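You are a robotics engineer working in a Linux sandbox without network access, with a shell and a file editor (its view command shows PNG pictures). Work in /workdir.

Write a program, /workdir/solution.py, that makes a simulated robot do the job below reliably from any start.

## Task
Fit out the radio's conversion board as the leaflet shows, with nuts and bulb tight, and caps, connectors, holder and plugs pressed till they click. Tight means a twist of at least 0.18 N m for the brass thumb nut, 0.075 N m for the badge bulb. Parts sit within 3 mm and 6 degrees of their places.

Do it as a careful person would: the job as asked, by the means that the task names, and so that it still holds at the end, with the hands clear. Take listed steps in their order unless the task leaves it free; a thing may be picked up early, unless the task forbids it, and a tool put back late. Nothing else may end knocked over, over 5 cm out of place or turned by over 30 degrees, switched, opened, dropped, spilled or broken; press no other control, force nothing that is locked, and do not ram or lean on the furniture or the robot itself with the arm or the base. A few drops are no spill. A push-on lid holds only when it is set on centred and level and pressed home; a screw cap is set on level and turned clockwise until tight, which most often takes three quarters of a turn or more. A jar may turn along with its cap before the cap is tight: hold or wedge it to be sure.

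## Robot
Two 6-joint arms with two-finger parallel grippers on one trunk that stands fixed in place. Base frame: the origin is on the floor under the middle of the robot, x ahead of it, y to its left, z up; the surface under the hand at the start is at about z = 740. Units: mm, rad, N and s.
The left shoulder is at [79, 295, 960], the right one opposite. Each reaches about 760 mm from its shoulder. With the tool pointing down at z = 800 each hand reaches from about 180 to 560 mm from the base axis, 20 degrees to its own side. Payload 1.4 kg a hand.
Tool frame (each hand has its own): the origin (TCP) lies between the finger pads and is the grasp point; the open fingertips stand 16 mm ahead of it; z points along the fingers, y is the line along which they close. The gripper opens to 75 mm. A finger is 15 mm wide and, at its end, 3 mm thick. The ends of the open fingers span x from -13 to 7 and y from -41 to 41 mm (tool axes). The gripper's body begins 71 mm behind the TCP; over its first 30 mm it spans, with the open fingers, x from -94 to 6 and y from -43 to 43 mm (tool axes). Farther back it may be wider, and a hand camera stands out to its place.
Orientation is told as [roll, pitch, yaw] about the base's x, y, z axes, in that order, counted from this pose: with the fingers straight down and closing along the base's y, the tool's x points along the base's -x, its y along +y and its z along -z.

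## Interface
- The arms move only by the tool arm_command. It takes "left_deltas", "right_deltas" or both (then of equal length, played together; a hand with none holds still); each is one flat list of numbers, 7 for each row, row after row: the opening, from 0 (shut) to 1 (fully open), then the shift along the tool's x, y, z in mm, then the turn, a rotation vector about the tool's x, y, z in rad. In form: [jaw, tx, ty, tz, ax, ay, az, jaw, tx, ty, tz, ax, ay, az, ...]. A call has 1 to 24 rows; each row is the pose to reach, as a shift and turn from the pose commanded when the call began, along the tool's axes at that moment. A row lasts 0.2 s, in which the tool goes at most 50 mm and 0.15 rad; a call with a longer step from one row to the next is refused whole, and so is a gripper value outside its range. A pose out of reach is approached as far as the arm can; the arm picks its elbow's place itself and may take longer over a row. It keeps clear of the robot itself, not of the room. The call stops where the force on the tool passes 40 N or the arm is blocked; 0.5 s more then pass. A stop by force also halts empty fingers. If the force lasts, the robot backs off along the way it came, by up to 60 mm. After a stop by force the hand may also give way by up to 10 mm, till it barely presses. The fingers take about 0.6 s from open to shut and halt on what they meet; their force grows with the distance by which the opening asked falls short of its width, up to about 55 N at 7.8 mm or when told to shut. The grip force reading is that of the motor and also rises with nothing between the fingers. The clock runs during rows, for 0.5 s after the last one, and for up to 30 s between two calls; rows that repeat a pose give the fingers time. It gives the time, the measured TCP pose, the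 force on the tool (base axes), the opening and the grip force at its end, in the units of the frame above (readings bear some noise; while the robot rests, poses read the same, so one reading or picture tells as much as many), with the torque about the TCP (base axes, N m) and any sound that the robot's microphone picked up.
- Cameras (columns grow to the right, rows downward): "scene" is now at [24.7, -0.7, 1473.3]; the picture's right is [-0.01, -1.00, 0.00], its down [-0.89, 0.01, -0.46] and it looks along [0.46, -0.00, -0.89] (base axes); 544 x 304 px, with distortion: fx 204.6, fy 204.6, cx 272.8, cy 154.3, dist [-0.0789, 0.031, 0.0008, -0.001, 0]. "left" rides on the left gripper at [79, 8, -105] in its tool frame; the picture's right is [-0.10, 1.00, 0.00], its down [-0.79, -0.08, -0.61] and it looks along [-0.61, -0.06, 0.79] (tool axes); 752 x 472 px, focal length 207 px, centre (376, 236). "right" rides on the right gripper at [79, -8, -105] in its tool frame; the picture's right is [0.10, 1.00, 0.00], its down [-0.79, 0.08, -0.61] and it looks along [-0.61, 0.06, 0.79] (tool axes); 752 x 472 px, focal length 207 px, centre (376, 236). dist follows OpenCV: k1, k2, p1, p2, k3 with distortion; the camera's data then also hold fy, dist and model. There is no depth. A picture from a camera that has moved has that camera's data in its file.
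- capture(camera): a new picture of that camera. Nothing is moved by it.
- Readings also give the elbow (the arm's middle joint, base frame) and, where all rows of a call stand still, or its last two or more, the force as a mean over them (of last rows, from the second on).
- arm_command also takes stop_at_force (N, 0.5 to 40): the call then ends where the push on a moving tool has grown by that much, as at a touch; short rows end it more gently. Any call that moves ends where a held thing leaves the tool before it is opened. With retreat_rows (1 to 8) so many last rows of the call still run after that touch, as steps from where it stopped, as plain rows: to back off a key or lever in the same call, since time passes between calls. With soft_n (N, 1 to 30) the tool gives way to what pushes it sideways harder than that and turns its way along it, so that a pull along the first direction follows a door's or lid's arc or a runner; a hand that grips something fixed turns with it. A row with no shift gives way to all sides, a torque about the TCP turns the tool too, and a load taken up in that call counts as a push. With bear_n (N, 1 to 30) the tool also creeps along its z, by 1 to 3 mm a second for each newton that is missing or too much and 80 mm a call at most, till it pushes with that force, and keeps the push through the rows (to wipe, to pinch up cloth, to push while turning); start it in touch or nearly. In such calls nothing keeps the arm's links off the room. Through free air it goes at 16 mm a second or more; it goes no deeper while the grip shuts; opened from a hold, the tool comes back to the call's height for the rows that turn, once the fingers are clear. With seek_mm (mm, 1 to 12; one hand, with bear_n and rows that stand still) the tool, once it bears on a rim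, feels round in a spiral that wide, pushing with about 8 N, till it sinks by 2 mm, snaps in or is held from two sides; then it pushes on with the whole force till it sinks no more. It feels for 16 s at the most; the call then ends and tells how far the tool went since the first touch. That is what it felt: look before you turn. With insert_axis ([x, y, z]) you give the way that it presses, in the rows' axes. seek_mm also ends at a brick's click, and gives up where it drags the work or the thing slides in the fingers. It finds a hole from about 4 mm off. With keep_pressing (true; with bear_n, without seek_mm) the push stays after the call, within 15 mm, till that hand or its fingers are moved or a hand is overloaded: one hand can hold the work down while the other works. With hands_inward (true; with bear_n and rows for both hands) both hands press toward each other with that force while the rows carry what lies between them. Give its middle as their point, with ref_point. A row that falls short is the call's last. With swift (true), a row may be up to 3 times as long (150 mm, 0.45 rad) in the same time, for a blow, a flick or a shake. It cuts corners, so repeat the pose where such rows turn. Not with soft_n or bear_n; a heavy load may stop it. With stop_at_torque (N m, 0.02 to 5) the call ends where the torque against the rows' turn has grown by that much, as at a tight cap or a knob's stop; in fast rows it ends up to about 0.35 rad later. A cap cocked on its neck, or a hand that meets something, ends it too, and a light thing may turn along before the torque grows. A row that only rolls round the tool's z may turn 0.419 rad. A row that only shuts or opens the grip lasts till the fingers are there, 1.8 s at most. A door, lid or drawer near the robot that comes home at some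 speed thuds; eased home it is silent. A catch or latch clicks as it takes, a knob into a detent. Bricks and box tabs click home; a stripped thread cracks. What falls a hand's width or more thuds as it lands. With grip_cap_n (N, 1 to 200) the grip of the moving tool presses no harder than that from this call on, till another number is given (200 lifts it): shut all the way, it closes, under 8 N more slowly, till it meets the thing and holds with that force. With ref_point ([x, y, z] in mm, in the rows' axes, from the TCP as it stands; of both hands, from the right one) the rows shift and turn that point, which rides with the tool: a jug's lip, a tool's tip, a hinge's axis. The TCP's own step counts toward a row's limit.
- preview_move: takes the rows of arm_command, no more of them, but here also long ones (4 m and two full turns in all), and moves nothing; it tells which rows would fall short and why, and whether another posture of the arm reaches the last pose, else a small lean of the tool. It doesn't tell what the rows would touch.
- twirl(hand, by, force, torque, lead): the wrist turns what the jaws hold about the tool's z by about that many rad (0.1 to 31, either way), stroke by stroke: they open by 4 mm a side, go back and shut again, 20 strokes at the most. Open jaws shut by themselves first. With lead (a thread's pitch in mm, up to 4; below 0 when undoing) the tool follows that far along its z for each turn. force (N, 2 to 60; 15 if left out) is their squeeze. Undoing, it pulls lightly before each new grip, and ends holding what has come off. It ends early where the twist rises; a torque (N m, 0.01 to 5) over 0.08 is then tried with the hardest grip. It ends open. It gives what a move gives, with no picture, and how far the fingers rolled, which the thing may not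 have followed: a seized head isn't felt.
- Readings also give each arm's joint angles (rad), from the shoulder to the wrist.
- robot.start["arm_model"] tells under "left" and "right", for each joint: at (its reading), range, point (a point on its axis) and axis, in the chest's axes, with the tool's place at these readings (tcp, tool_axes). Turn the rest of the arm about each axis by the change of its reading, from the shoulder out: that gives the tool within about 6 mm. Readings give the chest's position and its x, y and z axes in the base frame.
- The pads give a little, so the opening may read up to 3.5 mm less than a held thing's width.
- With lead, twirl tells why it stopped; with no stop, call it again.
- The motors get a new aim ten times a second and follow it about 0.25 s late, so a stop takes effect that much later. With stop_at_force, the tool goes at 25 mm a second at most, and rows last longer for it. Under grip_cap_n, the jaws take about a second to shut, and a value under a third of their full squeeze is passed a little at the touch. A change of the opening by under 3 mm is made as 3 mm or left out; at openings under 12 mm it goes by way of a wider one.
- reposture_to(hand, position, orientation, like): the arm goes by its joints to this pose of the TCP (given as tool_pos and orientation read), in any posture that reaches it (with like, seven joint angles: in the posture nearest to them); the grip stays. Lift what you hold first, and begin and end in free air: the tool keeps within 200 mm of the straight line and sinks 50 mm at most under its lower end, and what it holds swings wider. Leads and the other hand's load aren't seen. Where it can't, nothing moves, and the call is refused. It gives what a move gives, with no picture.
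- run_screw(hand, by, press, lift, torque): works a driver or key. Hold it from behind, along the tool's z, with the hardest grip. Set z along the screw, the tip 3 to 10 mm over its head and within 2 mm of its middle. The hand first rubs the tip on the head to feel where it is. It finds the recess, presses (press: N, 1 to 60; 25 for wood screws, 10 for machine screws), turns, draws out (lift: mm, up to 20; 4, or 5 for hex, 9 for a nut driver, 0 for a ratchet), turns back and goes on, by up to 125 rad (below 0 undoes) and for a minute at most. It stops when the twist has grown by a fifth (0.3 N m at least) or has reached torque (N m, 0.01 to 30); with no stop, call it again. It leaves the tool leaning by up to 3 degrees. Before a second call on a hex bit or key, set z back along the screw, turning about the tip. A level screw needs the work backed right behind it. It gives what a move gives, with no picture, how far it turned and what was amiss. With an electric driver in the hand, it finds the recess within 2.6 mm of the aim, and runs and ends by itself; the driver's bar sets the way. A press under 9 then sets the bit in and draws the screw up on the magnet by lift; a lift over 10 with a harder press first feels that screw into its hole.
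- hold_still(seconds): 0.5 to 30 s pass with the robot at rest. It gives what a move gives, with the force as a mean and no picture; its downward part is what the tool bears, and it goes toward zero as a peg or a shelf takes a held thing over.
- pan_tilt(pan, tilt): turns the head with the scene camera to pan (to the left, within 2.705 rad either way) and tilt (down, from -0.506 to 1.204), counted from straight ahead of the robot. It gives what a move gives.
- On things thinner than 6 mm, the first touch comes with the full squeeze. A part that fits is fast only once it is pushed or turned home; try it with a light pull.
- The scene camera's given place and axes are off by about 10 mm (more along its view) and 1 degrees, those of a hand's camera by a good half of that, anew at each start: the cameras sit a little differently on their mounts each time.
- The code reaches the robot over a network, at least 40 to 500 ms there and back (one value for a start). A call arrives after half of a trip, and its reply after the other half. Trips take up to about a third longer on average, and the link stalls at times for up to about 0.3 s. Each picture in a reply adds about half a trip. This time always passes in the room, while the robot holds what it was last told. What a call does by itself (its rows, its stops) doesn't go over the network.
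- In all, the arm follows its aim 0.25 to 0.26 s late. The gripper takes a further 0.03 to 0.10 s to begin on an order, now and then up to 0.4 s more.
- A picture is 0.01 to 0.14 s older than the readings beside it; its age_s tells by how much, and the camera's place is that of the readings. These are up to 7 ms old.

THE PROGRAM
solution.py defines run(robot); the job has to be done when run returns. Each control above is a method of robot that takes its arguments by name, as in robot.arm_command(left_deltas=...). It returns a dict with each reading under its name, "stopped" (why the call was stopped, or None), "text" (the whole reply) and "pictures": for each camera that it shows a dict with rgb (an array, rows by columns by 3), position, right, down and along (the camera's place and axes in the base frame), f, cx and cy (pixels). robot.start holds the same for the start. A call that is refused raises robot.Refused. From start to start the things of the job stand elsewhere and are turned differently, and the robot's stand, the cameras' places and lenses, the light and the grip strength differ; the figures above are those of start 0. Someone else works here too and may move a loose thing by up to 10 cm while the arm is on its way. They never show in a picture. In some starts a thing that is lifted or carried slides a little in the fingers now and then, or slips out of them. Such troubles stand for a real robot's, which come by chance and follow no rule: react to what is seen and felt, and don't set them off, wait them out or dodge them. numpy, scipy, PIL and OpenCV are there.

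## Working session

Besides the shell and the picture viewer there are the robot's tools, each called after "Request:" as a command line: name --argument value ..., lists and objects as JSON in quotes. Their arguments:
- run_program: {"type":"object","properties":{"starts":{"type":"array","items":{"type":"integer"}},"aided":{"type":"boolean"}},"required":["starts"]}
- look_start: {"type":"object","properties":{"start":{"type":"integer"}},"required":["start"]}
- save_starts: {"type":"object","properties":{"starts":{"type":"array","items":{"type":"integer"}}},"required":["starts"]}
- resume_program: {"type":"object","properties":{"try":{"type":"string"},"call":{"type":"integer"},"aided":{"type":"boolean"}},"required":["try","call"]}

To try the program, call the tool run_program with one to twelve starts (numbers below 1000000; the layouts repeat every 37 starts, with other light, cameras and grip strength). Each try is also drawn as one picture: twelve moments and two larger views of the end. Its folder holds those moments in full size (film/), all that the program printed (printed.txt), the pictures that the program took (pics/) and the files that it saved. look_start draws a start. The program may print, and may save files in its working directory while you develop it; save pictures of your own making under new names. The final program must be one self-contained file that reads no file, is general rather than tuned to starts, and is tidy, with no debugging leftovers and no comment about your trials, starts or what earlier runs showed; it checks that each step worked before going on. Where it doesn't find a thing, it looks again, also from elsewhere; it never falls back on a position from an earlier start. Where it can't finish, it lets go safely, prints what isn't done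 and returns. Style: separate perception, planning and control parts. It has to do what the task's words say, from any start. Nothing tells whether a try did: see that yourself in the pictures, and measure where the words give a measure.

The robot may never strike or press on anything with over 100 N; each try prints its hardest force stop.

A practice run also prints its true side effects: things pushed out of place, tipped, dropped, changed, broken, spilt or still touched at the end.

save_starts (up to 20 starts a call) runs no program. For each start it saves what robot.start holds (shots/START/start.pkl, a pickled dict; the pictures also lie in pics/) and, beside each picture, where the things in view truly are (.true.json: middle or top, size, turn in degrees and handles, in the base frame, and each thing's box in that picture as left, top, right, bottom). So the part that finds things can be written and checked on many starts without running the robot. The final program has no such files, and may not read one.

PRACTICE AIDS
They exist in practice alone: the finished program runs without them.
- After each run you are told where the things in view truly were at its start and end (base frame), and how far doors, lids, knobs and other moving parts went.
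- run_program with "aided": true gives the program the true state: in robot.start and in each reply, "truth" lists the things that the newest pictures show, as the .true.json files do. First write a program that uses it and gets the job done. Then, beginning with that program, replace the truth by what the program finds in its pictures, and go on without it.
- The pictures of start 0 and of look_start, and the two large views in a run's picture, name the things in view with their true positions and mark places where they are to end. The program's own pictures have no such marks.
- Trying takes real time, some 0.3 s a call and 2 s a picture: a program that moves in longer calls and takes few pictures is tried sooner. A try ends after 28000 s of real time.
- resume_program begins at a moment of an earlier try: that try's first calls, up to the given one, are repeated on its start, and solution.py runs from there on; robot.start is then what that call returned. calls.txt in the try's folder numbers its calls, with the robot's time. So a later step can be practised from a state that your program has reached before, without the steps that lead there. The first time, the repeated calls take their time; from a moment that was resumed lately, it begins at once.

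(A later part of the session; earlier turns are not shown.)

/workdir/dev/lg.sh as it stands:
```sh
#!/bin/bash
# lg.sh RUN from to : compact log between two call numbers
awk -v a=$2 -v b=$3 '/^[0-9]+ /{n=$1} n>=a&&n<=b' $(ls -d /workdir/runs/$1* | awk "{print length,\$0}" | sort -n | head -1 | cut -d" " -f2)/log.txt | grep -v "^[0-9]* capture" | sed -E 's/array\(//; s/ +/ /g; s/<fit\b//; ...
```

```bash
cd /workdir; cat src/h_skills.py
```

```text
# ======================================================================================
# Control: handling parts
# ======================================================================================

class Fitter:
    """Looks, picks, lays, sets in, presses and screws with either hand."""
    PECKS = 6

    def __init__(self, robot):
        self.robot, self.scene = robot, Scene(robot.start)
        self.planner = Planner(self.scene)
        self.hands = {arm: Hand(robot, self.scene, arm) for arm in self.scene.arms.values()}
        self.finger_views = dict.fromkeys(self.hands, 0)

    # ---- travelling and looking

    def park(self, hand):
        if not hand.parked:
            hand.jaw = 1.0
            hand.follow(self.planner.path(hand.arm, hand.parking, hand.balls))
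            hand.parked = True

    def travel(self, hand, target):
        for other in self.hands.values():
            if other is not hand:
                self.park(other)
        if hand.held and hand.held.kind is SUPPLY:
            way = self.planner.lead_in(hand.arm, target, hand.balls, hand.held, hand.leg.trailing)
            if way:
                hand.follow(way, 0.5)
                hand.leg.trailing = True
        try:
            hand.follow(self.planner.path(hand.arm, target, hand.balls))
        except Trouble as trouble:
            trouble.tool = target
            raise

    def come_over(self, hand, target):
        """Goes to target(), a pose on the board, after a look from above the board's fittings."""
        for _ in range(3):
            meant = target()
            self.travel(hand, self.planner.raised(hand.arm, meant, hand.balls, TABLE + STUD_TOP + 10))
            view = hand.look()
            seen = self.scene.track_board(view)
            if hand.held:
                self.scene.track_held(view, hand.held)
            if seen is False:
                raise Trouble("the board is not where it was")
            if norm(target()[:3, 3] - meant[:3, 3]) < 8:
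                return hand.glide(target(), 0.4)
        raise Trouble("the board does not keep still")

    def observe(self, point, distance, arm=None, sight=-UP):
        self.regain_board()
        return self._look_at(point, distance, arm, sight)

    def _look_at(self, point, distance, arm, sight):
        arm, tool = self.planner.viewpoint(point, distance, arm, sight)
        hand = self.hands[arm]
        hand.jaw = 1.0
        self.travel(hand, tool)
        view = hand.look()
        if self.finger_views[arm] < 4:
            self.finger_views[arm] += bool(self.scene.track_fingers(view))
        return view

    def views_of(self, thing):
        """Pictures of a thing: first from where a hand is, then from two sides."""
        hand = min(self.hands.values(), key=lambda h: norm(h.arm.pose[:3, 3] - thing.middle))
        yield hand.look()
        for side in (1, -1):
            yield self.observe(thing.middle, 110 + 1.5 * thing.kind.radius, sight=unit(np.array([0.3, 0.5 * side, -1])))

    def find_board(self):
        for hand in self.hands.values():
            if self.scene.board.known:
                self.park(hand)
            else:
                hand.follow([hand.arm.reach(hand.parking)[0]])
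                hand.parked = True
        for pan, tilt in ((0, 1.0), (0.15, 0.85), (-0.15, 1.15)):
            self.robot.pan_tilt(pan=pan, tilt=tilt)
            if self.scene.overview(self.robot.capture(camera="scene")["pictures"]["scene"]):
                return
        raise Trouble("the board is not to be seen")

    def regain_board(self):
        """Where the board has been missed, looks for it from above, in the end with the head camera."""
        for side in (1, -1):
            if self.scene.board_missed:
                sight = unit(np.array([0.35, 0.5 * side, -1]))
                self.scene.track_board(self._look_at(self.scene.board.middle, 290, None, sight))
        if self.scene.board_missed:
            self.find_board()

    def _outlooks(self, arm):
        return self.scene.board.pose[:3, 3] + np.array(
            [(-130, 100, 0), (-90, 280, 0), (80, 280, 0), (-60, 400, 0)]) * (1, arm.side, 1)

    def explore(self):
        """Looks over the board and the whole mat with both hands."""
        scene = self.scene
        for arm in self.hands:
            for attempt in range(5):
                sight = unit(np.array([0.35, 0.5 * arm.side * (-1) ** attempt, -1]))
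                if scene.track_board(self._look_at(scene.board.middle, 270, arm, sight)) and attempt:
                    break
            for point in self._outlooks(arm):
                scene.survey(self.observe(point, 270, arm))

    def search(self, kind, near):
        """Looks from `near` outward till all things of the kind are found."""
        around = near * (1, 1, 0) + TABLE * UP + np.array([(0, 0, 0), (-70, 0, 0), (40, 70, 0), (40, -70, 0)])
        corners = self.scene.board.pose[:3, 3] + np.array([(0, 0, 0), (230, 300, 0), (230, -300, 0)])
        farther = np.vstack([*map(self._outlooks, self.hands), corners])
        for point in [*around, *sorted(farther, key=lambda p: norm(p - near))]:
            with suppress(Trouble):
                self.scene.survey(self.observe(point, 180 if norm(point - near) < 100 else 250))
            self.review(self.scene.surplus())
            if self.scene.loose(kind) and kind not in self.scene.missing():
                return
        self.review(t for t in self.scene.parts if t.loose and not self.scene.loose(kind))
        if not self.scene.loose(kind):
            raise Trouble(f"no {kind.name} is to be found")

    def review(self, things):
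        """Takes a close look at things that may have been mistaken."""
        for thing in things:
            with suppress(Trouble):
                self.inspect(thing)

    def inspect(self, thing):
        """Takes a close look from above, to be sure which way round a part lies."""
        radius, grain = thing.kind.radius, thing.grain
        for distance in (85, 70):
            if thing.known and not thing.inspected:
                view, thing.grain = self.observe(thing.middle, distance + 1.6 * radius), np.inf
                self.scene.survey(view, 1.2)
                thing.inspected, grain = thing.grain < 0.55 + radius / 120, min(thing.grain, grain)
        thing.grain = grain
        if not thing.known:
            raise Trouble(f"the {thing.kind.name} is not where it was")

    def cord_by(self, thing):
        """Looks from above whether the cord is in the way of taking a part."""
        view = self.observe(thing.middle, 140 + thing.kind.radius)
        self.scene.survey(view)
        if not thing.known:
            raise Trouble(f"the {thing.kind.name} is not where it was")
        return self.scene.cord_by(view, thing)

    # ---- taking and leaving

    def drag(self, thing, arm, first, last):
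        """Draws a far part nearer under the back of a finger."""
        hand, believed = self.hands[arm], thing.middle
        self.travel(hand, shifted(first, 45 * UP))
        hand.close(20)
        for height in (24, 12):
            view = hand.look()
            self.scene.track_around(view, thing)
            self.scene.track(view, thing, 1)
            hand.glide(shifted(first, thing.middle - believed + height * UP), 0.3)
        hand.glide(shifted(first, thing.middle - believed), 0.12)
        hand.trace(line(hand.arm.pose, shifted(last, thing.middle - believed)), 0.12, push=2)
        hand.rise(40)
        thing.forget()
        self.scene.survey(hand.look())
        if not thing.known:
            self.scene.survey(self.observe(apply(last, (0, 0, FINGER[0, 0])), 120))

    def pick(self, thing, leg):
        scene, hand, kind = self.scene, self.hands[leg.arm], thing.kind

        def grasp():
            return aligned(kind, squared(thing), leg.start) @ leg.grasp

        hand.jaw = min(leg.gap / FULL_GAP, 1.0)
        self.travel(hand, shifted(grasp(), 30 * UP))
        view = hand.look()
        scene.track_around(view, thing)
        if not (scene.track(view, thing, 0.5, 0.6, 12) is not False or scene.track(view, thing, 3)
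                or scene.track_propped(view, thing)):
            thing.known = False
            scene.survey(view)
            raise Trouble(f"the {kind.name} is not where it was")
        if not self.planner.can_take(hand.arm, grasp(), leg.gap, thing):
            raise Trouble(f"the {kind.name} cannot be taken as planned")
        hand.glide(shifted(grasp(), 16 * UP))
        hand.glide(shifted(grasp(), 0.5 * UP), 0.25)
        view = hand.look()
        scene.track_around(view, thing)
        scene.track(view, thing, 0.2)
        hand.settle(grasp(), tolerance=1.4)
        if hand.bears and hand.arm.pose[2, 3] > grasp()[2, 3] + 3.5:
            raise Trouble(f"the fingers do not get down round the {kind.name}")
        hand.close(kind.squeeze)
        leg.start = aligned(kind, squared(thing), leg.start)
        scene.mat |= scene.footprint(kind, thing.pose, 10)
        self._take_hold(hand, thing, leg)
        for plug in scene.loose(PLUG) if kind is SUPPLY else ():
            leg.trailing = apply(inv(thing.pose), plug.middle)[0] < CORD_ROOT[0] - 25
            plug.forget()
        hand.rise(25)
        if not hand.grips(leg.width):
            raise Trouble(f"the {kind.name} is not held right")
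        scene.track_held(hand.look(), thing)
        return hand

    @staticmethod
    def _take_hold(hand, thing, leg):
        """Follows how the closing fingers have turned and centred a part."""
        tool, pinched = hand.arm.pose, leg.width is None
        if pinched:
            turned = in_line(thing.kind, leg.start, leg.start @ leg.grasp, hand.arm.gap)
            thing.local = turned @ inv(leg.start) @ thing.pose
            leg.grasp, leg.width = inv(turned) @ leg.start @ leg.grasp, hand.arm.gap + 1
        thing.hand_to(hand.arm)
        hand.held, hand.leg = thing, leg
        thing.loosen([1.1, 3, 0.4, 5 * DEG, 1 * DEG, 5 * DEG], tool[:3, :3])
        thing.constrain(tool @ inv(leg.grasp), [99, 0.1, 99, 0.4 * DEG, 99, 0.4 * DEG], tool[:3, :3], hand.arm)
        if pinched:
            thing.loosen([3, 3, 2, 4 * DEG, 4 * DEG, 10 * DEG])

    @staticmethod
    def let_go(hand, host=None):
        """Opens and withdraws. A loose plug gets more room, as its cord turns it between the fingers."""
        thing, hand.held = hand.held, None
        thing.hand_to(host)
        hand.open(hand.arm.gap + RELEASE_PLAY + (14 if thing.kind is PLUG and host is None else 1.5))
        hand.withdraw(thing.kind.retreat)

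    def lay(self, hand, where=None):
        """Sets the held part down at a pose on the mat, and sees how it comes to rest."""
        scene, thing = self.scene, hand.held
        if where is None:
            where = self.planner.resting_place(thing, hand.leg)

        def tool(height):
            level = where @ hand.leg.grasp
            part = level @ thing.local
            M = shifted(level, apply(where, thing.kind.middle) - apply(part, thing.kind.middle))
            under = min(apply(M @ thing.local, thing.kind.corners)[:, 2].min(), lowest(M, gripper_balls(hand.arm.gap)))
            return shifted(M, (height + scene.floor_under(M[:3, 3]) - under) * UP)

        self.travel(hand, tool(20))
        view = hand.look()
        scene.track_board(view)
        if not hand.grips(hand.arm.gap):
            raise Trouble(f"the {thing.kind.name} has slipped")
        scene.track_held(view, thing)
        hand.glide(tool(4), 0.25)
        if hand.bears and thing.kind.radius > 40:
            raise Trouble(f"something lies under the {thing.kind.name}")
        hand.glide(tool(0.3), 0.1)
        self.let_go(hand)
        rest = settled(thing.kind, thing.pose, scene.floor_under(thing.middle))
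        thing.put(rest, at_rest(thing.kind, rest, 3, 6 * DEG))
        thing.inspected &= thing.kind is not PLUG
        scene.mat &= ~scene.footprint(thing.kind, thing.pose, 5)
        view = hand.look()
        if not scene.track(view, thing):
            thing.known = False
            scene.survey(view)

    def recover(self, trouble):
        """Gets both hands empty and clear, whatever went wrong."""
        busy = max(self.hands.values(), key=lambda hand: not hand.parked)
        self.planner.setbacks.append(busy.arm.pose if trouble.tool is None else trouble.tool)
        for hand in self.hands.values():
            if hand.held and hand.arm.gap > 4:
                hand.held.inspected = False
                with suppress(Trouble):
                    hand.rise(hand.held.kind.entry + 8, 0.2)
                    self.lay(hand)
            if hand.held:
                hand.held.forget()
                hand.held = None
            if not hand.parked:
                with suppress(Trouble):
                    hand.open(max(hand.arm.gap + RELEASE_PLAY, 20))
                    hand.glide(self.planner.raised(hand.arm, hand.arm.pose, hand.balls, TABLE + 50), 0.3)
        with suppress(Trouble):
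            self.regain_board()

    # ---- fitting

    def set_in(self, hand, place):
        """Lowers the held part into its place and lets go; tells whether it clicked. Where it
        lands on the rim, it is lifted and tried again where the opening most likely is."""
        thing, kind, free_way = hand.held, place.kind, place.kind.entry - place.kind.stop

        def goal():
            return aligned(kind, place.pose, hand.leg.end) @ hand.leg.lean

        def tool(height, aside=(0, 0)):
            return shifted(goal(), (*aside, height)) @ inv(thing.local)

        def offset():
            return thing.pose[:3, 3] - goal()[:3, 3]

        def entered():
            return free_way < 3 or offset()[2] < kind.entry - min(5, 0.4 * kind.entry)

        self.come_over(hand, lambda: tool(kind.entry + 12))
        self._sight(hand, place)
        search = RimSearch(kind.capture, thing.doubt(place.host, thing.pose[:3, 3])[:2, :2])
        for _ in range(self.PECKS):
            if not self.planner.can_take(hand.arm, tool(kind.stop), hand.leg.width, thing):
                raise Trouble(f"the {kind.name} cannot be set in as it is held")
            hand.glide(tool(kind.entry + 3, search.aim), 0.15)
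            self._sight(hand, place)
            hand.settle(tool(kind.entry + 3, search.aim), thing.local[:3, 3])
            clicks, tried = hand.clicks, offset()[:2]
            hand.glide(tool(kind.entry - min(free_way + 2.5, 8), search.aim), 0.12, 0)
            if not entered() and hand.force[2] < 5:
                hand.glide(tool(kind.entry - min(free_way + 2.5, 8) - 3.5, search.aim), 0.1, 0)
            if entered():
                if free_way > 7:
                    hand.glide(tool(kind.stop - 1.5, search.aim), 0.15, 0)
                if kind.clicks and hand.clicks == clicks:
                    hand.press(thing.local[:3, 3], offset()[2] + 4)
                if hand.clicks == clicks:
                    self._sight(hand, place)
                inside = min(kind.entry - 2, 5) if kind.clicks else kind.entry - min(0.62 * free_way - 0.6, 9)
                if hand.clicks > clicks or offset()[2] < inside and norm(offset()[:2]) < kind.capture + 2.5:
                    place.part = thing
                    self.let_go(hand, place.host)
                    return hand.clicks > clicks
            search.missed(tried)
            hand.glide(tool(kind.entry + 7, search.aim), 0.2, 0)
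        raise Trouble(f"the {kind.name} does not go in")

    def _sight(self, hand, place):
        """Sees where the held part and its place are."""
        scene, view = self.scene, hand.look()
        seen = scene.track_board(view)
        for thing in scene.things:
            if thing.parent is scene.board and thing.kind is AMP:
                seen = scene.track(view, thing, 0.15, 0.45, 16) or scene.track(view, thing, 1) or seen
        if seen is False:
            raise Trouble("the board is not where it was")
        if not hand.grips(hand.leg.width):
            raise Trouble(f"the {place.kind.name} has slipped")
        scene.track_held(view, hand.held)

    def press_home(self, place, force):
        """Presses a part that stands in its place with the shut fingertips; True on a click."""
        thing = place.part
        arm, poke, point = self.planner.poke(thing, place.pose)
        hand = self.hands[arm]

        def tool(height):
            return shifted(place.pose @ poke, (thing.pose[2, 3] - place.pose[2, 3] + height) * UP)

        self.travel(hand, tool(30))
        hand.close(20)
        self.come_over(hand, lambda: tool(12))
        self.scene.track(hand.look(), thing)
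        hand.settle(tool(4), point)
        clicks = hand.clicks
        hand.glide(tool(-2), 0.1, 0)
        clicked = hand.clicks > clicks or hand.press(point, place.kind.stop + 5, force)
        hand.rise(25)
        return clicked

    def screw(self, place, turns):
        """Turns a part clockwise, stroke by stroke; True if it is tight within so many turns."""
        scene, thing, thread = self.scene, place.part, place.kind.thread
        arm, stroke, width = self.planner.stroke(thing, place.pose)
        hand, sweep = self.hands[arm], (len(stroke) - 1) * STROKE_STEP / (2 * np.pi)

        def tools(height=0.0):
            return shifted(place.pose @ stroke, (place.height + height) * UP)

        hand.jaw = (width + STROKE_PLAY) / FULL_GAP
        self.come_over(hand, lambda: tools(20)[0])
        goal, firmness, frictions = place.turns + turns, 0, []
        for n in count():
            if n % 4 == 0:
                scene.track_board(hand.look())
                hand.glide(tools(3 if n else 8)[0], 0.2)
                hand.settle(tools()[0], tolerance=1.4)
            hand.close(thread.squeeze)
            if not hand.grips(width):
                raise Trouble(f"the {thing.kind.name} is not between the fingers")
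            push = thread.push * (place.height < thread.pitch)
            stopped = hand.trace(tools(-0.7)[1:], 0.4 if firmness else 1.0, push=push, stop_at_torque=thread.limit)
            reached = int(norm(tools()[:, :3, :3] - arm.pose[:3, :3], axis=(1, 2)).argmin())
            place.turns += sweep * reached / (len(stroke) - 1)
            hard = stopped and reached <= 2 or n > 0 and hand.moment[2] - np.mean(frictions) > thread.tight
            firmness = firmness + 1 + hard if stopped or hard else 0
            if push:
                hand.trace(tools()[reached:reached + 1], 0.5)
            hand.open(width + STROKE_PLAY)
            if firmness >= 3 or place.turns >= goal and not firmness:
                hand.rise(25)
                return firmness >= 3
            hand.trace(tools()[reached::-1], 1.1)
            frictions.append(np.clip(-hand.moment[2], 0, 0.1))
```

```bash
cd /workdir; cat src/i_job.py; cat dev/c35.py; ls /workdir | head -50; ls tries 2>/dev/null | tail
```

```text
# ======================================================================================
# The job
# ======================================================================================

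@dataclass(eq=False)
class Place:
    """Where the leaflet wants a part: on the board, or on the part in another place."""
    kind: Kind
    on: object
    at: tuple
    part: Thing = None
    turns: float = 0.0      # how far the part has been screwed in
    fast: bool = False      # clicked home or screwed tight

    @property
    def host(self):
        return self.on.part if isinstance(self.on, Place) else self.on

    @property
    def pose(self):
        return self.host.pose @ pose(p=self.at)

    @property
    def height(self):
        """How far over its seat the part should stand by now."""
        thread = self.kind.thread
        return max(self.kind.stop - self.turns * thread.pitch, 0) if thread else 0.0

    def vacate(self):
        """Takes the part to be loose again, and gives it."""
        part, self.part, self.turns = self.part, None, 0.0
        part.hand_to(None)
        return part

    @property
    def done(self):
        return self.part is not None and (self.fast or not (self.kind.clicks or self.kind.thread))


def leaflet_steps(board):
    amp, holder = Place(AMP, board, (*AMP_AT, BOARD_TOP + 14)), Place(HOLDER, board, (*SEAT_AT, 16))
    posts = [AMP_AT + xy for xy in AMP_HOLES]
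    return [*[Place(SPACER, board, (*xy, BOARD_TOP)) for xy in posts], amp,
            *[Place(CAP, board, (*xy, BOARD_TOP + 14 + PCB)) for xy in posts],
            *[Place(TERMINAL, amp, (*xy, PCB)) for xy in SOCKETS_AT],
            Place(SUPPLY, board, (*TRAY_AT, BOARD_TOP)), Place(BAR, board, (*TRAY_AT, BOARD_TOP + 32)),
            *[Place(NUT, board, (*xy, BOARD_TOP + 44)) for xy in STUDS_AT],
            Place(PLUG, amp, (*JACK_AT, 4)),
            *[Place(LEVER, board, (*xy, BOARD_TOP)) for xy in CLIPS_AT],
            holder, Place(BULB, holder, (0, 0, 27))]


class Job:
    """Works through the leaflet."""
    TRIES = 8

    def __init__(self, robot):
        self.fitter = Fitter(robot)
        self.scene, self.planner = self.fitter.scene, self.fitter.planner
        self.places = leaflet_steps(self.scene.board)

    def attempt(self, action, *args):
        """Does a step; after trouble, gets the hands clear and tries it another way."""
        self.planner.setbacks, self.planner.booked = [], {}
        for n in range(self.TRIES):
            try:
                return action(*args)
            except Trouble as trouble:
                self.fitter.recover(trouble)
                if n == self.TRIES - 1:
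                    raise

    def choose(self, kind):
        """A loose part of the kind; it is looked for if none is known."""
        scene, board = self.scene, self.scene.board.middle
        self.fitter.review(scene.surplus())
        if not scene.loose(kind):
            lost = [t.middle for t in scene.parts if t.kind is kind and not t.known]
            self.fitter.search(kind, scene.cord_root[0] if kind is PLUG else [*lost, board][0])
        return min(scene.loose(kind), key=lambda t: norm(t.middle - board) / 1000 + 2 * self.planner.blur(()))

    def plan(self, find_leg, thing, *goal):
        """A leg for the thing; if there seems to be none, its surroundings get a closer look."""
        self.fitter.regain_board()
        try:
            return find_leg(thing, *goal)
        except Trouble:
            self.scene.survey(self.fitter.observe(thing.middle, 100 + thing.kind.radius))
            raise

    def complete(self):
        """Looks for the parts that have not been seen yet."""
        self.fitter.review(self.scene.surplus())
        for kind in LOOSE_KINDS:
            if kind in self.scene.missing() and kind is not STAND:
                with suppress(Trouble):
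                    self.fitter.search(kind, self.scene.board.middle)

    def bring_near(self, thing):
        for _ in range(3):
            if is_far(thing):
                self.fitter.inspect(thing)
            way = is_far(thing) and self.planner.drag(thing)
            if way:
                self.fitter.drag(thing, *way)
            if not thing.known:
                raise Trouble(f"the {thing.kind.name} has rolled away")

    def move(self, thing):
        """Lays a part in the open; the plug is lifted so that its cord clears the studs."""
        self.bring_near(thing)
        hand = self.fitter.pick(thing, self.plan(self.planner.haul, thing))
        if thing.kind is PLUG and norm(thing.middle - self.scene.cord_root[0]) < CORD_LENGTH - 60:
            hand.rise(100)
        self.fitter.lay(hand)

    def gather(self, kind):
        """Moves into the open those parts of a kind to which the board's fittings would bar the way."""
        for thing in self.scene.loose(kind):
            if thing.loose and self.planner.hemmed_in(thing, [FITTINGS] + [CORD_ARCH] * (kind not in (CAP, TERMINAL))):
                self.move(thing)

    def clear_lane(self, kind):
        """Moves the parts of a kind from where the supply's cord will come to lie."""
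        for thing in self.scene.loose(kind):
            if thing.loose and self.scene.off_lane(apply(thing.pose, kind.corners)).min() < 0:
                self.move(thing)

    def clear_cord(self, place):
        """Where the cord has come to lie along the supply, lifts the plug over the studs on to
        the mat. If that fails twice, or the plug would catch on the cord's root, the supply is
        taken out and set in anew."""
        if place.part and len(self.planner.setbacks) in (2, 5):
            self.move(place.vacate())
        if not place.part:
            self.fit(place)
        for _ in range(3):
            tangled, plug = self.fitter.cord_by(place.part), self.choose(PLUG)
            root, outward = self.scene.cord_root
            if norm((plug.middle - root - 10 * outward)[:2]) < 32:
                self.move(place.vacate())
                break
            if not tangled and (plug.middle - root) @ outward > 15:
                return
            self.move(plug)
        raise Trouble("the cord stays in the way")

    def untangle(self, thing):
        """Gets the cord away from a part that is to be taken, by moving the plug or else the part."""
        for _ in range(2):
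            if not self.fitter.cord_by(thing):
                return
            plug = None if len(self.planner.setbacks) % 2 else self.choose(PLUG)
            self.move(plug if plug and self.planner.has_room_for(plug) else thing)
        if thing.kind is not SUPPLY and self.fitter.cord_by(thing):
            raise Trouble(f"the cord lies on the {thing.kind.name}")

    def fetch(self, place):
        """Gives a hand that holds a part as the place needs it."""
        thing = self.choose(place.kind)
        for n in range(6):
            if n > 1:
                self.scene.survey(self.fitter.observe((thing.middle + place.pose[:3, 3]) / 2, 200))
            if not thing.loose:
                thing = self.choose(place.kind)
            self.bring_near(thing)
            if thing.kind.rests[0] is not UPRIGHT or thing.pose[2, 2] < 0.7:
                self.fitter.inspect(thing)
            if thing.kind.cord_free and len(self.planner.setbacks) < 6:
                self.untangle(thing)
            leg = self.plan(self.planner.next_leg, thing, place.pose)
            if n and leg.end is None:
                leg, in_the_way = self.plan(self.planner.leg_with_room, thing, place.pose)
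                for part in in_the_way:
                    self.move(part)
            hand = self.fitter.pick(thing, leg)
            if leg.lean is not None:
                return hand
            self.fitter.lay(hand, leg.end)
        raise Trouble(f"the {place.kind.name} cannot be turned the right way")

    def confirm(self, place):
        """Checks that the part stands in its place, by one clear sight or two fair ones."""
        thing, kind, scene, sights, last = place.part, place.kind, self.scene, 0, None
        tolerance = (5.5, 5.5, 3.2 + kind.stop - place.height) if kind.thread else (2.8, 2.8, 3 if kind.clicks else 2.6)
        for view in self.fitter.views_of(thing):
            scene.track_board(view)
            seat = shifted(aligned(kind, place.pose, thing.pose), place.height * UP)
            thing.put(seat, [1, 1, 2, DEG, DEG, DEG], place.host)
            clear = scene.track(view, thing, share=0.66)
            seen, last = clear or scene.track(view, thing, share=0.4), thing.pose if clear else last
            off = apply(thing.pose, kind.corners) - apply(seat, kind.corners)
            if seen and (np.r_[abs(off.mean(0)[:2]), abs(off[:, 2]).max()] < tolerance).all():
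                sights += 2 if clear else 1
            if sights > 1 or place.fast:
                return
        place.vacate().forget()
        if last is not None:
            thing.put(last, np.repeat([2, 3 * DEG], 3))
        raise Trouble(f"the {kind.name} is not in its place")

    def reclaim(self, place):
        """Sees whether a part that has been lost stands in its place."""
        kind = place.kind
        view, thing = self.fitter.observe(apply(place.pose, kind.middle), 110 + 2.5 * kind.radius), self.scene.spare(kind)
        self.scene.track_board(view)
        last = thing.pose
        thing.put(shifted(place.pose, kind.stop / 2 * UP), [1, 1, 1 + kind.stop / 2, DEG, DEG, DEG], place.host)
        if self.scene.shows_at(view, thing):
            place.part = thing
        else:
            thing.put(last, at_rest(kind, last, 20, 20 * DEG))
            thing.forget()

    def fit(self, place):
        if place.part is None and self.planner.setbacks and place.kind in self.scene.missing():
            self.reclaim(place)
        if place.part is None:
            place.fast = self.fitter.set_in(self.fetch(place), place)
        self.confirm(place)
        if place.kind.clicks and not place.fast:
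            place.fast = any(self.fitter.press_home(place, force) for force in (28, 36))
        if place.kind.clicks and not place.fast:
            self.confirm(place)
            place.fast = place.part.pose[2, 3] < place.pose[2, 3] + 0.9
            if not place.fast:
                place.vacate()
                raise Trouble(f"the {place.kind.name} does not click")
        if place.kind is PLUG:
            self.planner.reserved = [CORD_ARCH]
        if not place.kind.thread:
            place.part.constrain(aligned(place.kind, place.pose, place.part.pose),
                                 [0.7, 0.7, 0.1, 0.1 * DEG, 0.1 * DEG, DEG], against=place.host)

    def run_down(self, place):
        """Screws a nut down to just over the bar, which would tip if it were clamped at one end."""
        if self.planner.setbacks:
            self.fit(place)
        self.fitter.screw(place, (place.height - 1.3) / place.kind.thread.pitch)

    def tighten(self, place):
        if self.planner.setbacks:
            self.fit(place)
        place.fast = self.fitter.screw(place, place.height / place.kind.thread.pitch + 3)
        if not place.fast:
            raise Trouble(f"the {place.kind.name} does not get tight")

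    def steps(self):
        nuts = [place for place in self.places if place.kind is NUT]
        yield from ((step,) for step in (self.fitter.find_board, self.fitter.explore, self.complete))
        yield from ((self.gather, kind) for kind in (BAR, LEVER, BULB, HOLDER, NUT, TERMINAL, CAP))
        for place in self.places:
            if place.kind is SUPPLY:
                yield from ((self.clear_lane, kind) for kind in AFTER_SUPPLY)
            yield self.fit, place
            if place.kind is SUPPLY:
                yield from ((self.clear_cord, place), (self.fit, place))
            if place is nuts[0]:
                yield self.run_down, place
            elif place.kind.thread:
                yield self.tighten, place
            if place is nuts[1]:
                yield from ((self.tighten, nut) for nut in nuts)

    def run(self):
        for action, *args in self.steps():
            try:
                self.attempt(action, *args)
            except Trouble as trouble:
                if action not in (self.gather, self.clear_lane, self.clear_cord):
                    print(f"Stopped: {trouble}.")
                    break
        for hand in self.fitter.hands.values():
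            with suppress(Trouble):
                self.fitter.park(hand)
        left = [place.kind.name for place in self.places if not place.done]
        print(f"Not done: {', '.join(left)}." if left else "The board is fitted out.")


def run(robot):
    Job(robot).run()
from harness import *
class R: start=None; n=0
job=pk.load('/workdir/runs/045_start212/ck300.pkl',R()); sc=job.scene; pl=job.planner; pl.setbacks=[]
s=pickle.load(open('/workdir/runs/045_start212/st/318.pkl','rb')); arm=sc.arms['right']; arm.q=arm.joints_for(s['tool'])
print(sc.leaflet.pose[:3,3],np.arctan2(sc.leaflet.pose[1,0],sc.leaflet.pose[0,0])/DEG,sc.wall,desc(arm.pose),arm.pose[:3,3],arm.q)
t=min(sc.loose(CAP),key=lambda t:-t.middle[0]); print(t.middle); t.hand_to(arm); balls=gripper_balls(14)
for level in TABLE+np.array([45,75,110,150,200,260]):
    T=pl.raised(arm,arm.pose,balls,level); print(level,T[:3,3],arm.reach(T)[1],pl.clearance(line(arm.pose,T),balls).min())
t0=time.time()
for xy in ((400,-250),(330,-100),(450,-300)):
    w=pl.path(arm,pose(tool_axes(0.8,0.85),(*xy,775)),balls); P=np.array([arm.pose_at(q) for q in w]); print(len(w),P[::len(P)//8,:3,3].round().tolist(),pl.clearance(P,balls).min())
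print(time.time()-t0)
build.sh
dev
pics
rect.py
runs
shots
solution.py
src
src_030
src_032
src_033
src_034a
src_035
src_036
src_038
src_039
src_040
src_041
start0
topdown.py
v
```

```bash
cd /workdir; ls runs | tail -5; ls runs/046_start212 | head -30; dev/lg.sh 046_start212 340 420 200; cat dev/harness.py | head -150
```

```text
041_start215
042_start27
044_start0
045_start212
046_start212
calls.txt
ck231.pkl
ck298.pkl
ck362.pkl
ck488.pkl
film
film.png
log.txt
pics
printed.txt
solution.py
st
sum.txt
340 652s l travel<pick<fetch 16 [284.5 295.4 814.2] F [-3.4 0.1 1. ]  gap 25.7 0.0
341 656s l travel<pick<fetch 16 [332.1 352.5 790.1] F [-1.5 0.2 0.3]  gap 25.7 0.0
 fit cap 63 0.84 0 [0.1 -0.5 1.6 -0.6 0.2 0. ]
343 658s l glide<pick<fetch 3 [331.4 348.4 774.6] F [-0.6 0.2 1.9]  gap 25.7 0.1
344 660s l glide<pick<fetch 3 [332.1 351.1 758.8] F [0.6 -0.7 1. ]  gap 25.7 0.0
 fit cap 76 0.93 0 [0. -0.3 0.8 -0.5 0.2 0. ]
346 662s l close<pick<fetch 2 [332.1 350.9 758.5] F [-0.66 -0.79 1.68]  gap 10.8 57.1
347 664s l glide<rise<pick 3 [332.8 350. 781.1] F [-0.3 -0.1 -2.7]  gap 10.8 57.4
 fit cap 50 0.83 0 [0.1 -0.7 1.3 0.1 -0.1 -0. ]
349 668s l travel<come_over 17 [286.7 278.2 819.2] F [3.8 0.3 -2.4]  gap 10.8 57.2
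350 672s l travel<come_over 16 [310.7 205.5 847.8] F [0. 1.5 -0.5]  gap 10.8 57.6
 fit board 1030 0.90 2 [-0.3 -1. 0.6 0.1 -0. -0.1]
 fit cap 50 0.81 1 [0.3 0.4 1. 0. 0.8 -0. ]
352 675s l glide<come_over 4 [309.9 202.4 817.6] F [0. -1. 1.3]  gap 10.8 57.2
 at [0.7 0.8 24.4 -0.1 -0.1 0. ]
 fit board 967 0.91 1 [0.3 -0.2 0.1 0. -0.1 0.1]
 fit amplifier 584 0.79 3 [0.1 -0.4 -0.1 -0.1 0.2 0.1]
 fit cap 52 0.87 1 [0.4 0.5 1.3 0.4 0.5 -0. ]
 seen [0.4 0.4 24.3 -0.1 -0.1 0. ] slid [-0.4 0.4 -0.2] sd [0.2 0.3] 
354 677s l glide 3 [308.9 203.2 807.8] F [0.1 0.2 0.9]  gap 10.8 56.7
 at [0.2 -0.6 14.6 0.1 -0.1 0. ]
 fit board 938 0.91 1 [0.2 0.3 0.1 0. -0. 0.1]
 fit amplifier 615 0.81 0 [-0. -0. 0.1 0. 0.1 0.1]
 fit cap 50 0.83 0 [0.2 0.3 1. 0.3 0.4 -0. ]
 seen [0.3 -0.6 14.5 0.1 -0.2 -0. ] slid [-0.4 0.4 -0.2] sd [0.2 0.3] 
356 679s l glide 4 [311.3 204.2 795.4] F [-0.2 0.1 2.2]  gap 10.8 57.0
 at [-1. 1.2 2.1 0.5 0.2 -0. ]
357 681s l glide 2 [311.2 204.3 793.9] F [-1.9 -2.9 8.4]  gap 10.8 57.2
 at [-1.4 1.1 1.5 0.5 0.3 0. ]
358 682s l press 4 [310.3 203.3 792.1] F [-0.65 -2.15 12.07]  gap 10.8 57.4 heard: snap
 at [-0.8 0.7 0.5 0.6 0.3 -0. ]
359 684s l press 3 [311.3 203.8 793. ] F [-3.1 -0.5 7.8]  gap 10.8 56.5
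 at [-2. 1.2 0.5 0.4 0.9 -0. ]
360 686s l open<let_go 1 [311.3 203.4 793.5] F [-0.39 0.04 -0.01]  gap 19.7 0.0
361 688s l glide<withdraw<let_go 4 [310.5 201.9 823.7] F [1.1 -0.8 -2.6]  gap 19.7 0.2
 fit board 893 0.90 2 [-0.2 -0.4 0.7 0. -0. -0.1]
 fit cap 63 0.81 2 [1.4 -0.1 0.3 -0.1 -0.1 -0. ]
 RESTS [-0.3 1.21 -0.33 0.05 0.01 0. ] 
CHECKPOINT 362
STEP fit 8 cap
363 691s l park<travel<_look_at 12 [339.3 348.4 907.5] F [4.2 -0.4 0.3]  gap 74.7 0.0
364 695s l park<travel<_look_at 12 [279. 474.3 1001.3] F [0.8 1. -0.8]  gap 74.7 0.1
365 698s r travel<_look_at<observe 12 [199.8 -178.3 802.2] F [0.3 0.3 1.6]  gap 74.5 0.0
 fit board 655 0.92 4 [1.3 -1.7 -1.3 -0.2 0.3 -0.3]
367 701s r travel<_look_at<observe 1 [199.5 -180.3 809. ] F [-0.5 -0.4 -0.2]  gap 74.5 0.1
 fit board 640 0.93 8 [-1.5 1.4 -0.1 -0. 0.1 0.2]
369 704s r travel<_look_at<observe 4 [235.4 -127.1 798. ] F [0.2 -0.5 1.9]  gap 74.5 0.0
 fit board 855 0.93 1 [-0.3 -0.1 -0.4 -0.1 0.2 0. ]
371 707s r travel<_look_at<observe 5 [233.8 -256.3 798.4] F [0.4 0.3 1.8]  gap 74.5 0.0
 fit board 632 0.89 3 [-1.7 1.4 0.3 0. 0.1 0.1]
373 710s r travel<_look_at<observe 8 [319. -228. 861.8] F [0.3 -0.1 -1.5]  gap 74.5 0.1
 fit board 334 0.93 1 [1.2 -0.7 0.3 0. -0. -0.2]
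375 716s r travel<_look_at<observe 19 [626. -144. 852.] F [-1.2 0.1 0.2]  gap 74.5 0.0
 fit board 508 0.88 10 [0.3 -1.9 1.5 0. -0.2 0.3]
377 719s r travel<_look_at<observe 3 [633.3 -131.9 803.7] F [-7.6 -1. 1.3]  gap 74.5 0.1
 fit board 395 0.88 2 [1.2 -0.8 0.1 0. -0. -0.2]
 LEG cap [669. -100. 746.] right yaw 46 tilt 50 askew 38.25 lean 0.09 axis [-0.09 0.07 0.99]
379 723s r travel<pick<fetch 9 [658. -113.2 777.1] F [-9. -1.5 2.6]  gap 38.5 0.1
 fit board 255 0.85 6 [-1.8 0.8 1.6 0.1 0. 0.1]
 fit cap 69 0.89 4 [0. -2.6 1.1 0. -0. -1.4]
381 725s r glide<pick<fetch 2 [655.5 -109.6 762.4] F [-9.2 -1.7 0.6]  gap 38.5 0.1
382 726s r glide<pick<fetch 3 [656.3 -111.4 747.4] F [-5.2 -1.1 3.7]  gap 38.5 0.1
 fit board 153 0.86 1 [0. -0.2 -0.5 -0. 0. -0. ]
 fit cap 70 0.67 1 [-1.3 -1.5 0.6 0.3 0.2 -1.4]
384 729s r settle<pick<fetch 4 [656.2 -111.8 747.5] F [0.4 1. 1.7]  gap 38.5 0.1
385 730s r close<pick<fetch 2 [657. -112.2 746.7] F [-2.83 -0.7 1.98]  gap 14.3 57.3
386 732s r glide<rise<pick 3 [656.4 -113.1 765.7] F [-1.1 -0.2 -1.4]  gap 14.2 57.2
 fit cap 34 0.51 2 [5.2 1. 0.6 -1.9 1.9 -7.4]
 fit cap 37 0.54 2 [5.1 1.1 0.6 -2. 1.9 -8.1]
 fit cap 36 0.51 2 [4.4 0.7 0.7 -2.3 2.3 -5.6]
 TROUBLE no free path
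388 734s r glide<rise<recover 4 [656. -114.2 780.7] F [1. 0.8 -3.3]  gap 14.2 57.3
389 736s r open<recover<do 1 [655. -113.9 781.2] F [6.64 1.23 -2.05]  gap 21.2 0.1
390 737s r glide<recover<do 3 [655.2 -114.3 795.2] F [-2.9 -1.3 -1.3]  gap 21.2 0.1
391 742s r park<travel<_look_at 17 [269.5 -469.4 1003.7] F [-2.1 1.1 -2.4]  gap 75.0 0.0
392 746s l travel<_look_at<observe 18 [330.8 41.9 813.1] F [-4.9 4.1 1.2]  gap 74.7 0.1
 fit board 912 0.88 5 [0.5 -0.2 -0.3 -0.2 -0.2 -0. ]
394 751s l park<travel<_look_at 18 [281.7 477.2 997.2] F [2.7 2.3 1.6]  gap 74.7 0.1
395 755s r travel<_look_at<observe 16 [642.7 -134.3 793. ] F [-6.7 -1.1 1.6]  gap 75.0 0.0
 fit board 331 0.90 3 [2.1 -0.8 0.6 0.1 -0.1 -0.2]
397 760s r travel<_look_at<observe 13 [582.4 -161.1 813.6] F [-6.1 0.1 -1. ]  gap 75.0 0.1
398 763s r travel<_look_at<observe 12 [563.9 -207.8 793.6] F [-6.2 -0.1 1. ]  gap 75.0 0.0
400 767s r travel<_look_at<observe 12 [583.9 -141.6 862.4] F [1.6 -0.4 -0.2]  gap 75.0 0.1
401 770s r travel<_look_at<observe 11 [622.6 -91.6 923.2] F [5.6 2.4 -0.5]  gap 75.0 0.1
403 774s r travel<_look_at<observe 9 [664.3 -183.7 841.5] F [4.1 1.5 1. ]  gap 75.0 0.1
405 778s r travel<_look_at<observe 10 [627.4 -114.9 878.8] F [-0.6 0.4 2.2]  gap 75.0 0.2
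 fit board 426 0.89 7 [1.2 -1.7 1. 0.1 -0.2 0.2]
407 781s r travel<_look_at<observe 6 [623.7 -127.3 803.5] F [-2. -0.2 2.8]  gap 75.0 0.0
 fit board 483 0.85 2 [-0.5 0. 1. 0.1 -0. 0.1]
 LEG cap [651. -85. 746.] right yaw -93 tilt -21 askew 38.25 lean 0.35 axis [-0.35 0.46 0.82]
409 787s r travel<pick<fetch 15 [585.8 -107.6 947.3] F [9. 0.3 1.7]  gap 38.0 0.0
410 791s r travel<pick<fetch 15 [639.5 -89.2 779.8] F [-10.7 -2.2 2. ]  gap 38.0 0.0
 fit cap 57 0.12 1 [0.9 -0.2 0.4 -0. -0.1 1.5]
 fit cap 60 0.30 17 [8.4 9.6 3. 0. -0.3 19.2]
 fit cap 59 0.33 15 [1.8 11.1 3.1 -3.4 -4.9 20.1]
 TROUBLE the cap is not where it was
412 793s r open<recover<do 1 [640.9 -89.1 780.8] F [-7.39 -1.5 0.72]  gap 45.0 0.0
413 795s r glide<recover<do 4 [641.2 -91. 799.6] F [-4.5 -1.8 -0.9]  gap 45.0 0.2
414 799s r park<travel<_look_at 17 [274.9 -470.7 999. ] F [3.6 -1.2 1.5]  gap 75.0 0.0
415 803s l travel<_look_at<observe 16 [347.1 48. 812. ] F [-0.1 0.1 1.8]  gap 74.7 0.0
 fit board 983 0.91 5 [1. 0.2 -0.7 -0.1 -0.2 0. ]
417 808s l park<travel<_look_at 16 [283.9 476.3 995.6] F [3. 0.9 1.2]  gap 74.7 0.0
418 812s r travel<_look_at<observe 17 [613.9 -128.2 891.6] F [0.6 0.5 1.6]  gap 75.0 0.0
 fit board 540 0.84 3 [2. -1.4 1. 0. -0.2 -0.1]
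420 815s r travel<_look_at<observe 4 [621.6 -114.3 874.4] F [6.7 0.2 -0.9]  gap 75.0 0.0
"""dev wrapper: logging, checkpoints"""
import sys,os,time,pickle,inspect
sys.path.insert(0,'/workdir/dev')
import prog,pk
from prog import *
np.set_printoptions(precision=2,suppress=True,linewidth=200)
LOG=open('log.txt','w',buffering=1)
def log(*a): print(*a,file=LOG)
class Rob:
    IS_ROBOT=1
    def __init__(s,robot,n=0): s.r=robot; s.n=n; s.start=robot.start; s.Refused=robot.Refused; s.last=robot.start; s.recs=[]
    def __getattr__(s,name):
        def f(**kw):
            who=[fr.function for fr in inspect.stack(0)[1:11] if fr.function not in('_send','w','run','f','follow','trace','attempt','_listen','act')]
            try: r=getattr(s.r,name)(**kw)
            except s.Refused as e: s.n+=1; log(s.n,name,'REFUSED',e); raise
            s.n+=1; s.last=r; h='left' if 'left_deltas' in kw or kw.get('hand')=='left' else 'right'
            if name in('arm_command','twirl'):
                extra=[l for l in r['text'].split('\n') if not l.startswith(('left_','right_','chest','head','clock','left joints','right joints'))]
                log(s.n,f"{r['clock']:.0f}s",h[0],'<'.join(who[:3]),len(kw.get(h+'_deltas',[]))//7,np.array(r[h+'_tool_pos']),'F',np.array(r.get(h+'_mean force',r[h+'_force'])),'M',np.array(r[h+'_moment']),'gap',r[h+'_finger_gap'],r[h+'_grip_force'],*extra)
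            else: log(s.n,name,kw,'<'.join(who[1:4]))
            if 'truth' in r: s.truth=r['truth']
            return r
        return f
def wrap(cls,name,after):
    g=getattr(cls,name)
    def w(*a,**k):
        r=g(*a,**k); after(r,*a,**k); return r
    setattr(cls,name,w)
D=np.array([1,1,1,1/DEG,1/DEG,1/DEG])
_ms=Scene.measure
def measure(sc,v,t,*a,**k):
    f,ad=_ms(sc,v,t,*a,**k); fs=[fr.function for fr in inspect.stack(0)[1:4]]
    if not f or 'survey' in fs[:2] or '_settle' in fs or fs[1]=='track_around': return f,ad
    log('      fit',t.kind.name,f.count,f'{f.share:.2f} {f.surprise:.0f}',(f.move*D).round(1))
    def adopt():
        if fs[0]=='track_held' and a and a[0][2]: log('      SLID'); STAT.append('~')
        return ad()
    return f,adopt
Scene.measure=measure
def _look(v,h):
    v.n=h.robot.n; h.robot.view=v
    os.makedirs('st',exist_ok=True)
    pickle.dump(dict(cam=v.camera,arm=h.arm.name,tool=h.arm.pose,gap=h.arm.gap,things=[(t.kind.name,t.pose,isinstance(t.parent,Arm)) for t in h.scene.things],f=v.f,c=v.centre),open(f'st/{v.n}.pkl','wb'))
    cv2.imwrite(f'st/{v.n}.jpg',(np.exp(v.log)-20).clip(0,255).astype('u1')[...,::-1],[cv2.IMWRITE_JPEG_QUALITY,97,cv2.IMWRITE_JPEG_SAMPLING_FACTOR,cv2.IMWRITE_JPEG_SAMPLING_FACTOR_444])
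wrap(Hand,'look',_look)
def desc(T): return f'yaw {np.arctan2(-T[0,1],T[1,1])/DEG:.0f} tilt {tilt_of(T)/DEG:.0f}'
def _leg(l,j,f,t,*a,**k):
    if isinstance(l,tuple): l,ps=l; STAT.append(f'ROOM{len(ps)}'); log('  ROOM',[(p.kind.name,p.middle.round()) for p in ps])
    if l.width is None: STAT.append('H'); return log('  LEG',t.kind.name,t.middle.round(),l.arm.name,desc(l.start@l.grasp),'askew',l.gap,'lean %.2f'%(l.start@l.grasp)[2,1],'axis',l.grasp[:3,1].round(2))
    log('  LEG',t.kind.name,t.middle.round(),l.arm.name,desc(l.start@l.grasp),'->',desc(l.end@l.grasp),'final lean %.2f'%l.lean[2,1] if l.lean is not None else l.end[:3,3].round(),'width',l.width)
wrap(Job,'plan',_leg)
wrap(Planner,'lead_in',lambda r,*a: r and (log('   LEAD IN'),STAT.append('^')))
def ck(job,rob): pk.save(job,f'ck{rob.n}.pkl'); log('CHECKPOINT',rob.n)
def resume(robot,path):
    rob=Rob(robot,int(path.split('ck')[-1].split('.')[0])); return pk.load('/workdir/runs/'+path,rob),rob


CUR=[None]
def where(place,th): return untwist(inv(aligned(th.kind,place.pose,th.pose))@th.pose)*D
def _wh(r,h,*a,**k):
    p=CUR[0]
    if p is not None and h.held is not None and h.held.kind is p.kind and norm(h.held.pose[:3,3]-p.pose[:3,3])<45: log('      at',where(p,h.held).round(1))
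wrap(Hand,'_send',_wh)
wrap(Fitter,'_sight',lambda r,f,h,p: log('      seen',where(p,h.held).round(1),'slid',(untwist(h.held.local@h.leg.grasp,h.held.local[:3,3])*D)[[0,2,4]].round(1),'sd',np.sqrt(np.linalg.eigvalsh(h.held.doubt(p.host,h.held.pose[:3,3])[:2,:2])).round(1),tru(f.robot,f.scene,h.held)))
KEY={'spacer':'spacer','amplifier':'amplifier','cap':'cap','terminal block':'terminal','power supply':'supply','clamp bar':'bar','thumb nut':'nut','plug':'plug','lever connector':'lever','lamp holder':'holder','bulb':'bulb'}
def tru(rob,sc,th):
    T=getattr(rob,'__dict__').get('truth')
    if not T: return ''
    T=T if isinstance(T,list) else T.get('things',[])
    for b in T:
        if b['name']=='conversion board': rob.tb=b
    b=rob.__dict__.get('tb'); c=[t for t in T if KEY[th.kind.name] in t['name']]
    if not b or not c: return 'truth -'
    B=pose(rot('z',b['yaw']*DEG),(*b['centre'][:2],740)); mine=inv(sc.board.pose)@th.pose; W=B@mine; m=apply(W,th.kind.middle)
    t=min(c,key=lambda t:norm(t['centre']-m)); dy=(t['yaw']-np.arctan2(W[1,0],W[0,0])/DEG+90)%180-90
    return f"TRUE-err {((t['centre']-m)@B[:3,:3]).round(1)} tilt {t['tilt']} ({np.arccos(min(W[2,2],1))/DEG:.0f})"+(f' dyaw {dy:.0f}' if th.kind.turns else '')
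wrap(RimSearch,'missed',lambda r,s,at: (log('   MISSED',at,'next',s.aim),STAT.append('m')))
wrap(Job,'confirm',lambda r,j,p: log('   RESTS',where(p,p.part),tru(j.fitter.robot,j.scene,p.part)))
wrap(Planner,'stroke',lambda r,*a: log('  STROKE',r[0].name,len(r[1]),desc(a[2]@r[1][0])))
wrap(Fitter,'screw',lambda r,f,p,n: (log('   SCREWED',r,round(p.turns,2)),STAT.append(f'{p.turns:.2f}')))
wrap(Fitter,'press_home',lambda r,f,p,*a: (log('   POKED',r),STAT.append(f'poke{r:d}')))
wrap(Fitter,'lay',lambda *a: STAT.append('l'))
wrap(Fitter,'drag',lambda r,f,t,*a: (STAT.append('D'),log('   DRAGGED',t.known,t.middle.round())))
wrap(Fitter,'cord_by',lambda r,f,t: (r and STAT.append('CORD'),log('   CORD',r)))
wrap(Planner,'drag',lambda r,p,t: r and log('  LEG drag',t.middle.round(),r[0].name,(apply(r[1],(0,0,15))-t.middle).round(),'tilt',(np.arccos(-r[1][2,2])/DEG).round(),'room',r[0].reach(r[1])[1]))
wrap(Fitter,'search',lambda *a: STAT.append('s'))
_rv=Fitter.review
def review(f,things):
    def g():
        for t in things:
            if not t.inspected: STAT.append('r'); log('   REVIEW',t.kind.name,t.middle.round())
            yield t
    return _rv(f,g())
Fitter.review=review
STAT=[]; SUM=open('sum.txt','w',buffering=1)
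_att=Job.attempt
def attempt(job,action,*args):
    rob=job.fitter.robot; p=args[0] if args and isinstance(args[0],Place) else None; CUR[0]=p; name=action.__name__+(f' {job.places.index(p)} {p.kind.name}' if p else ' '+args[0].name if args else ''); n0=rob.n; STAT.clear()
    log('STEP',name)
    def act(*a):
        try: return action(*a)
        except Trouble as t: log('   TROUBLE',t); STAT.append(f'[{rob.n}: {str(t)[:70]}]'); raise
    try: return _att(job,act,*args)
    finally:
        if rob.n>n0: print(name,n0,*STAT,file=SUM); ck(job,rob)
Job.attempt=attempt
def start(): return int(os.getcwd().split('start')[-1])
def do(job,which,first=True):
    try:
        if first: job.attempt(job.fitter.find_board); job.attempt(job.fitter.explore); print('missing',[k.name for k in job.scene.missing()],file=SUM)
        if first=='g':
            job.attempt(job.complete)
            for action,*p in job.steps():
                if action==job.gather:
                    with suppress(Trouble): job.attempt(action,*p)
        dep={4:[0,1,2,3],5:[4],6:[4],7:[4],8:[4],9:[4],10:[4],12:[11],13:[12],14:[12],15:[4,11],19:[18]}; bad=set()
        for action,*p in job.steps():
            if not p or action==job.gather: continue
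            if action==job.clear_lane:
                if 11 in which and not job.places[11].part:
                    with suppress(Trouble): job.attempt(action,*p)
                continue
            p=p[0]; i=job.places.index(p)
            if action==job.clear_cord:
                if 11 in which and 11 not in bad and not job.places[12].part:
                    with suppress(Trouble): job.attempt(action,p)
                continue
            if i in bad or bad&set(dep.get(i,[])): bad.add(i); continue
            if i in which and not (p.done and not p.kind.thread):
                try: job.attempt(action,p)
                except Trouble as t: print('FAILED',i,t); print('FAILED',i,file=SUM); bad.add(i)
    except Trouble as t: print('stopped',t)
    for h in job.fitter.hands.values(): job.fitter.park(h)
    print('cpu',round(time.process_time()),'calls',job.fitter.robot.n,'left',[i for i,p in enumerate(job.places) if not p.done and i in which],file=SUM)
```

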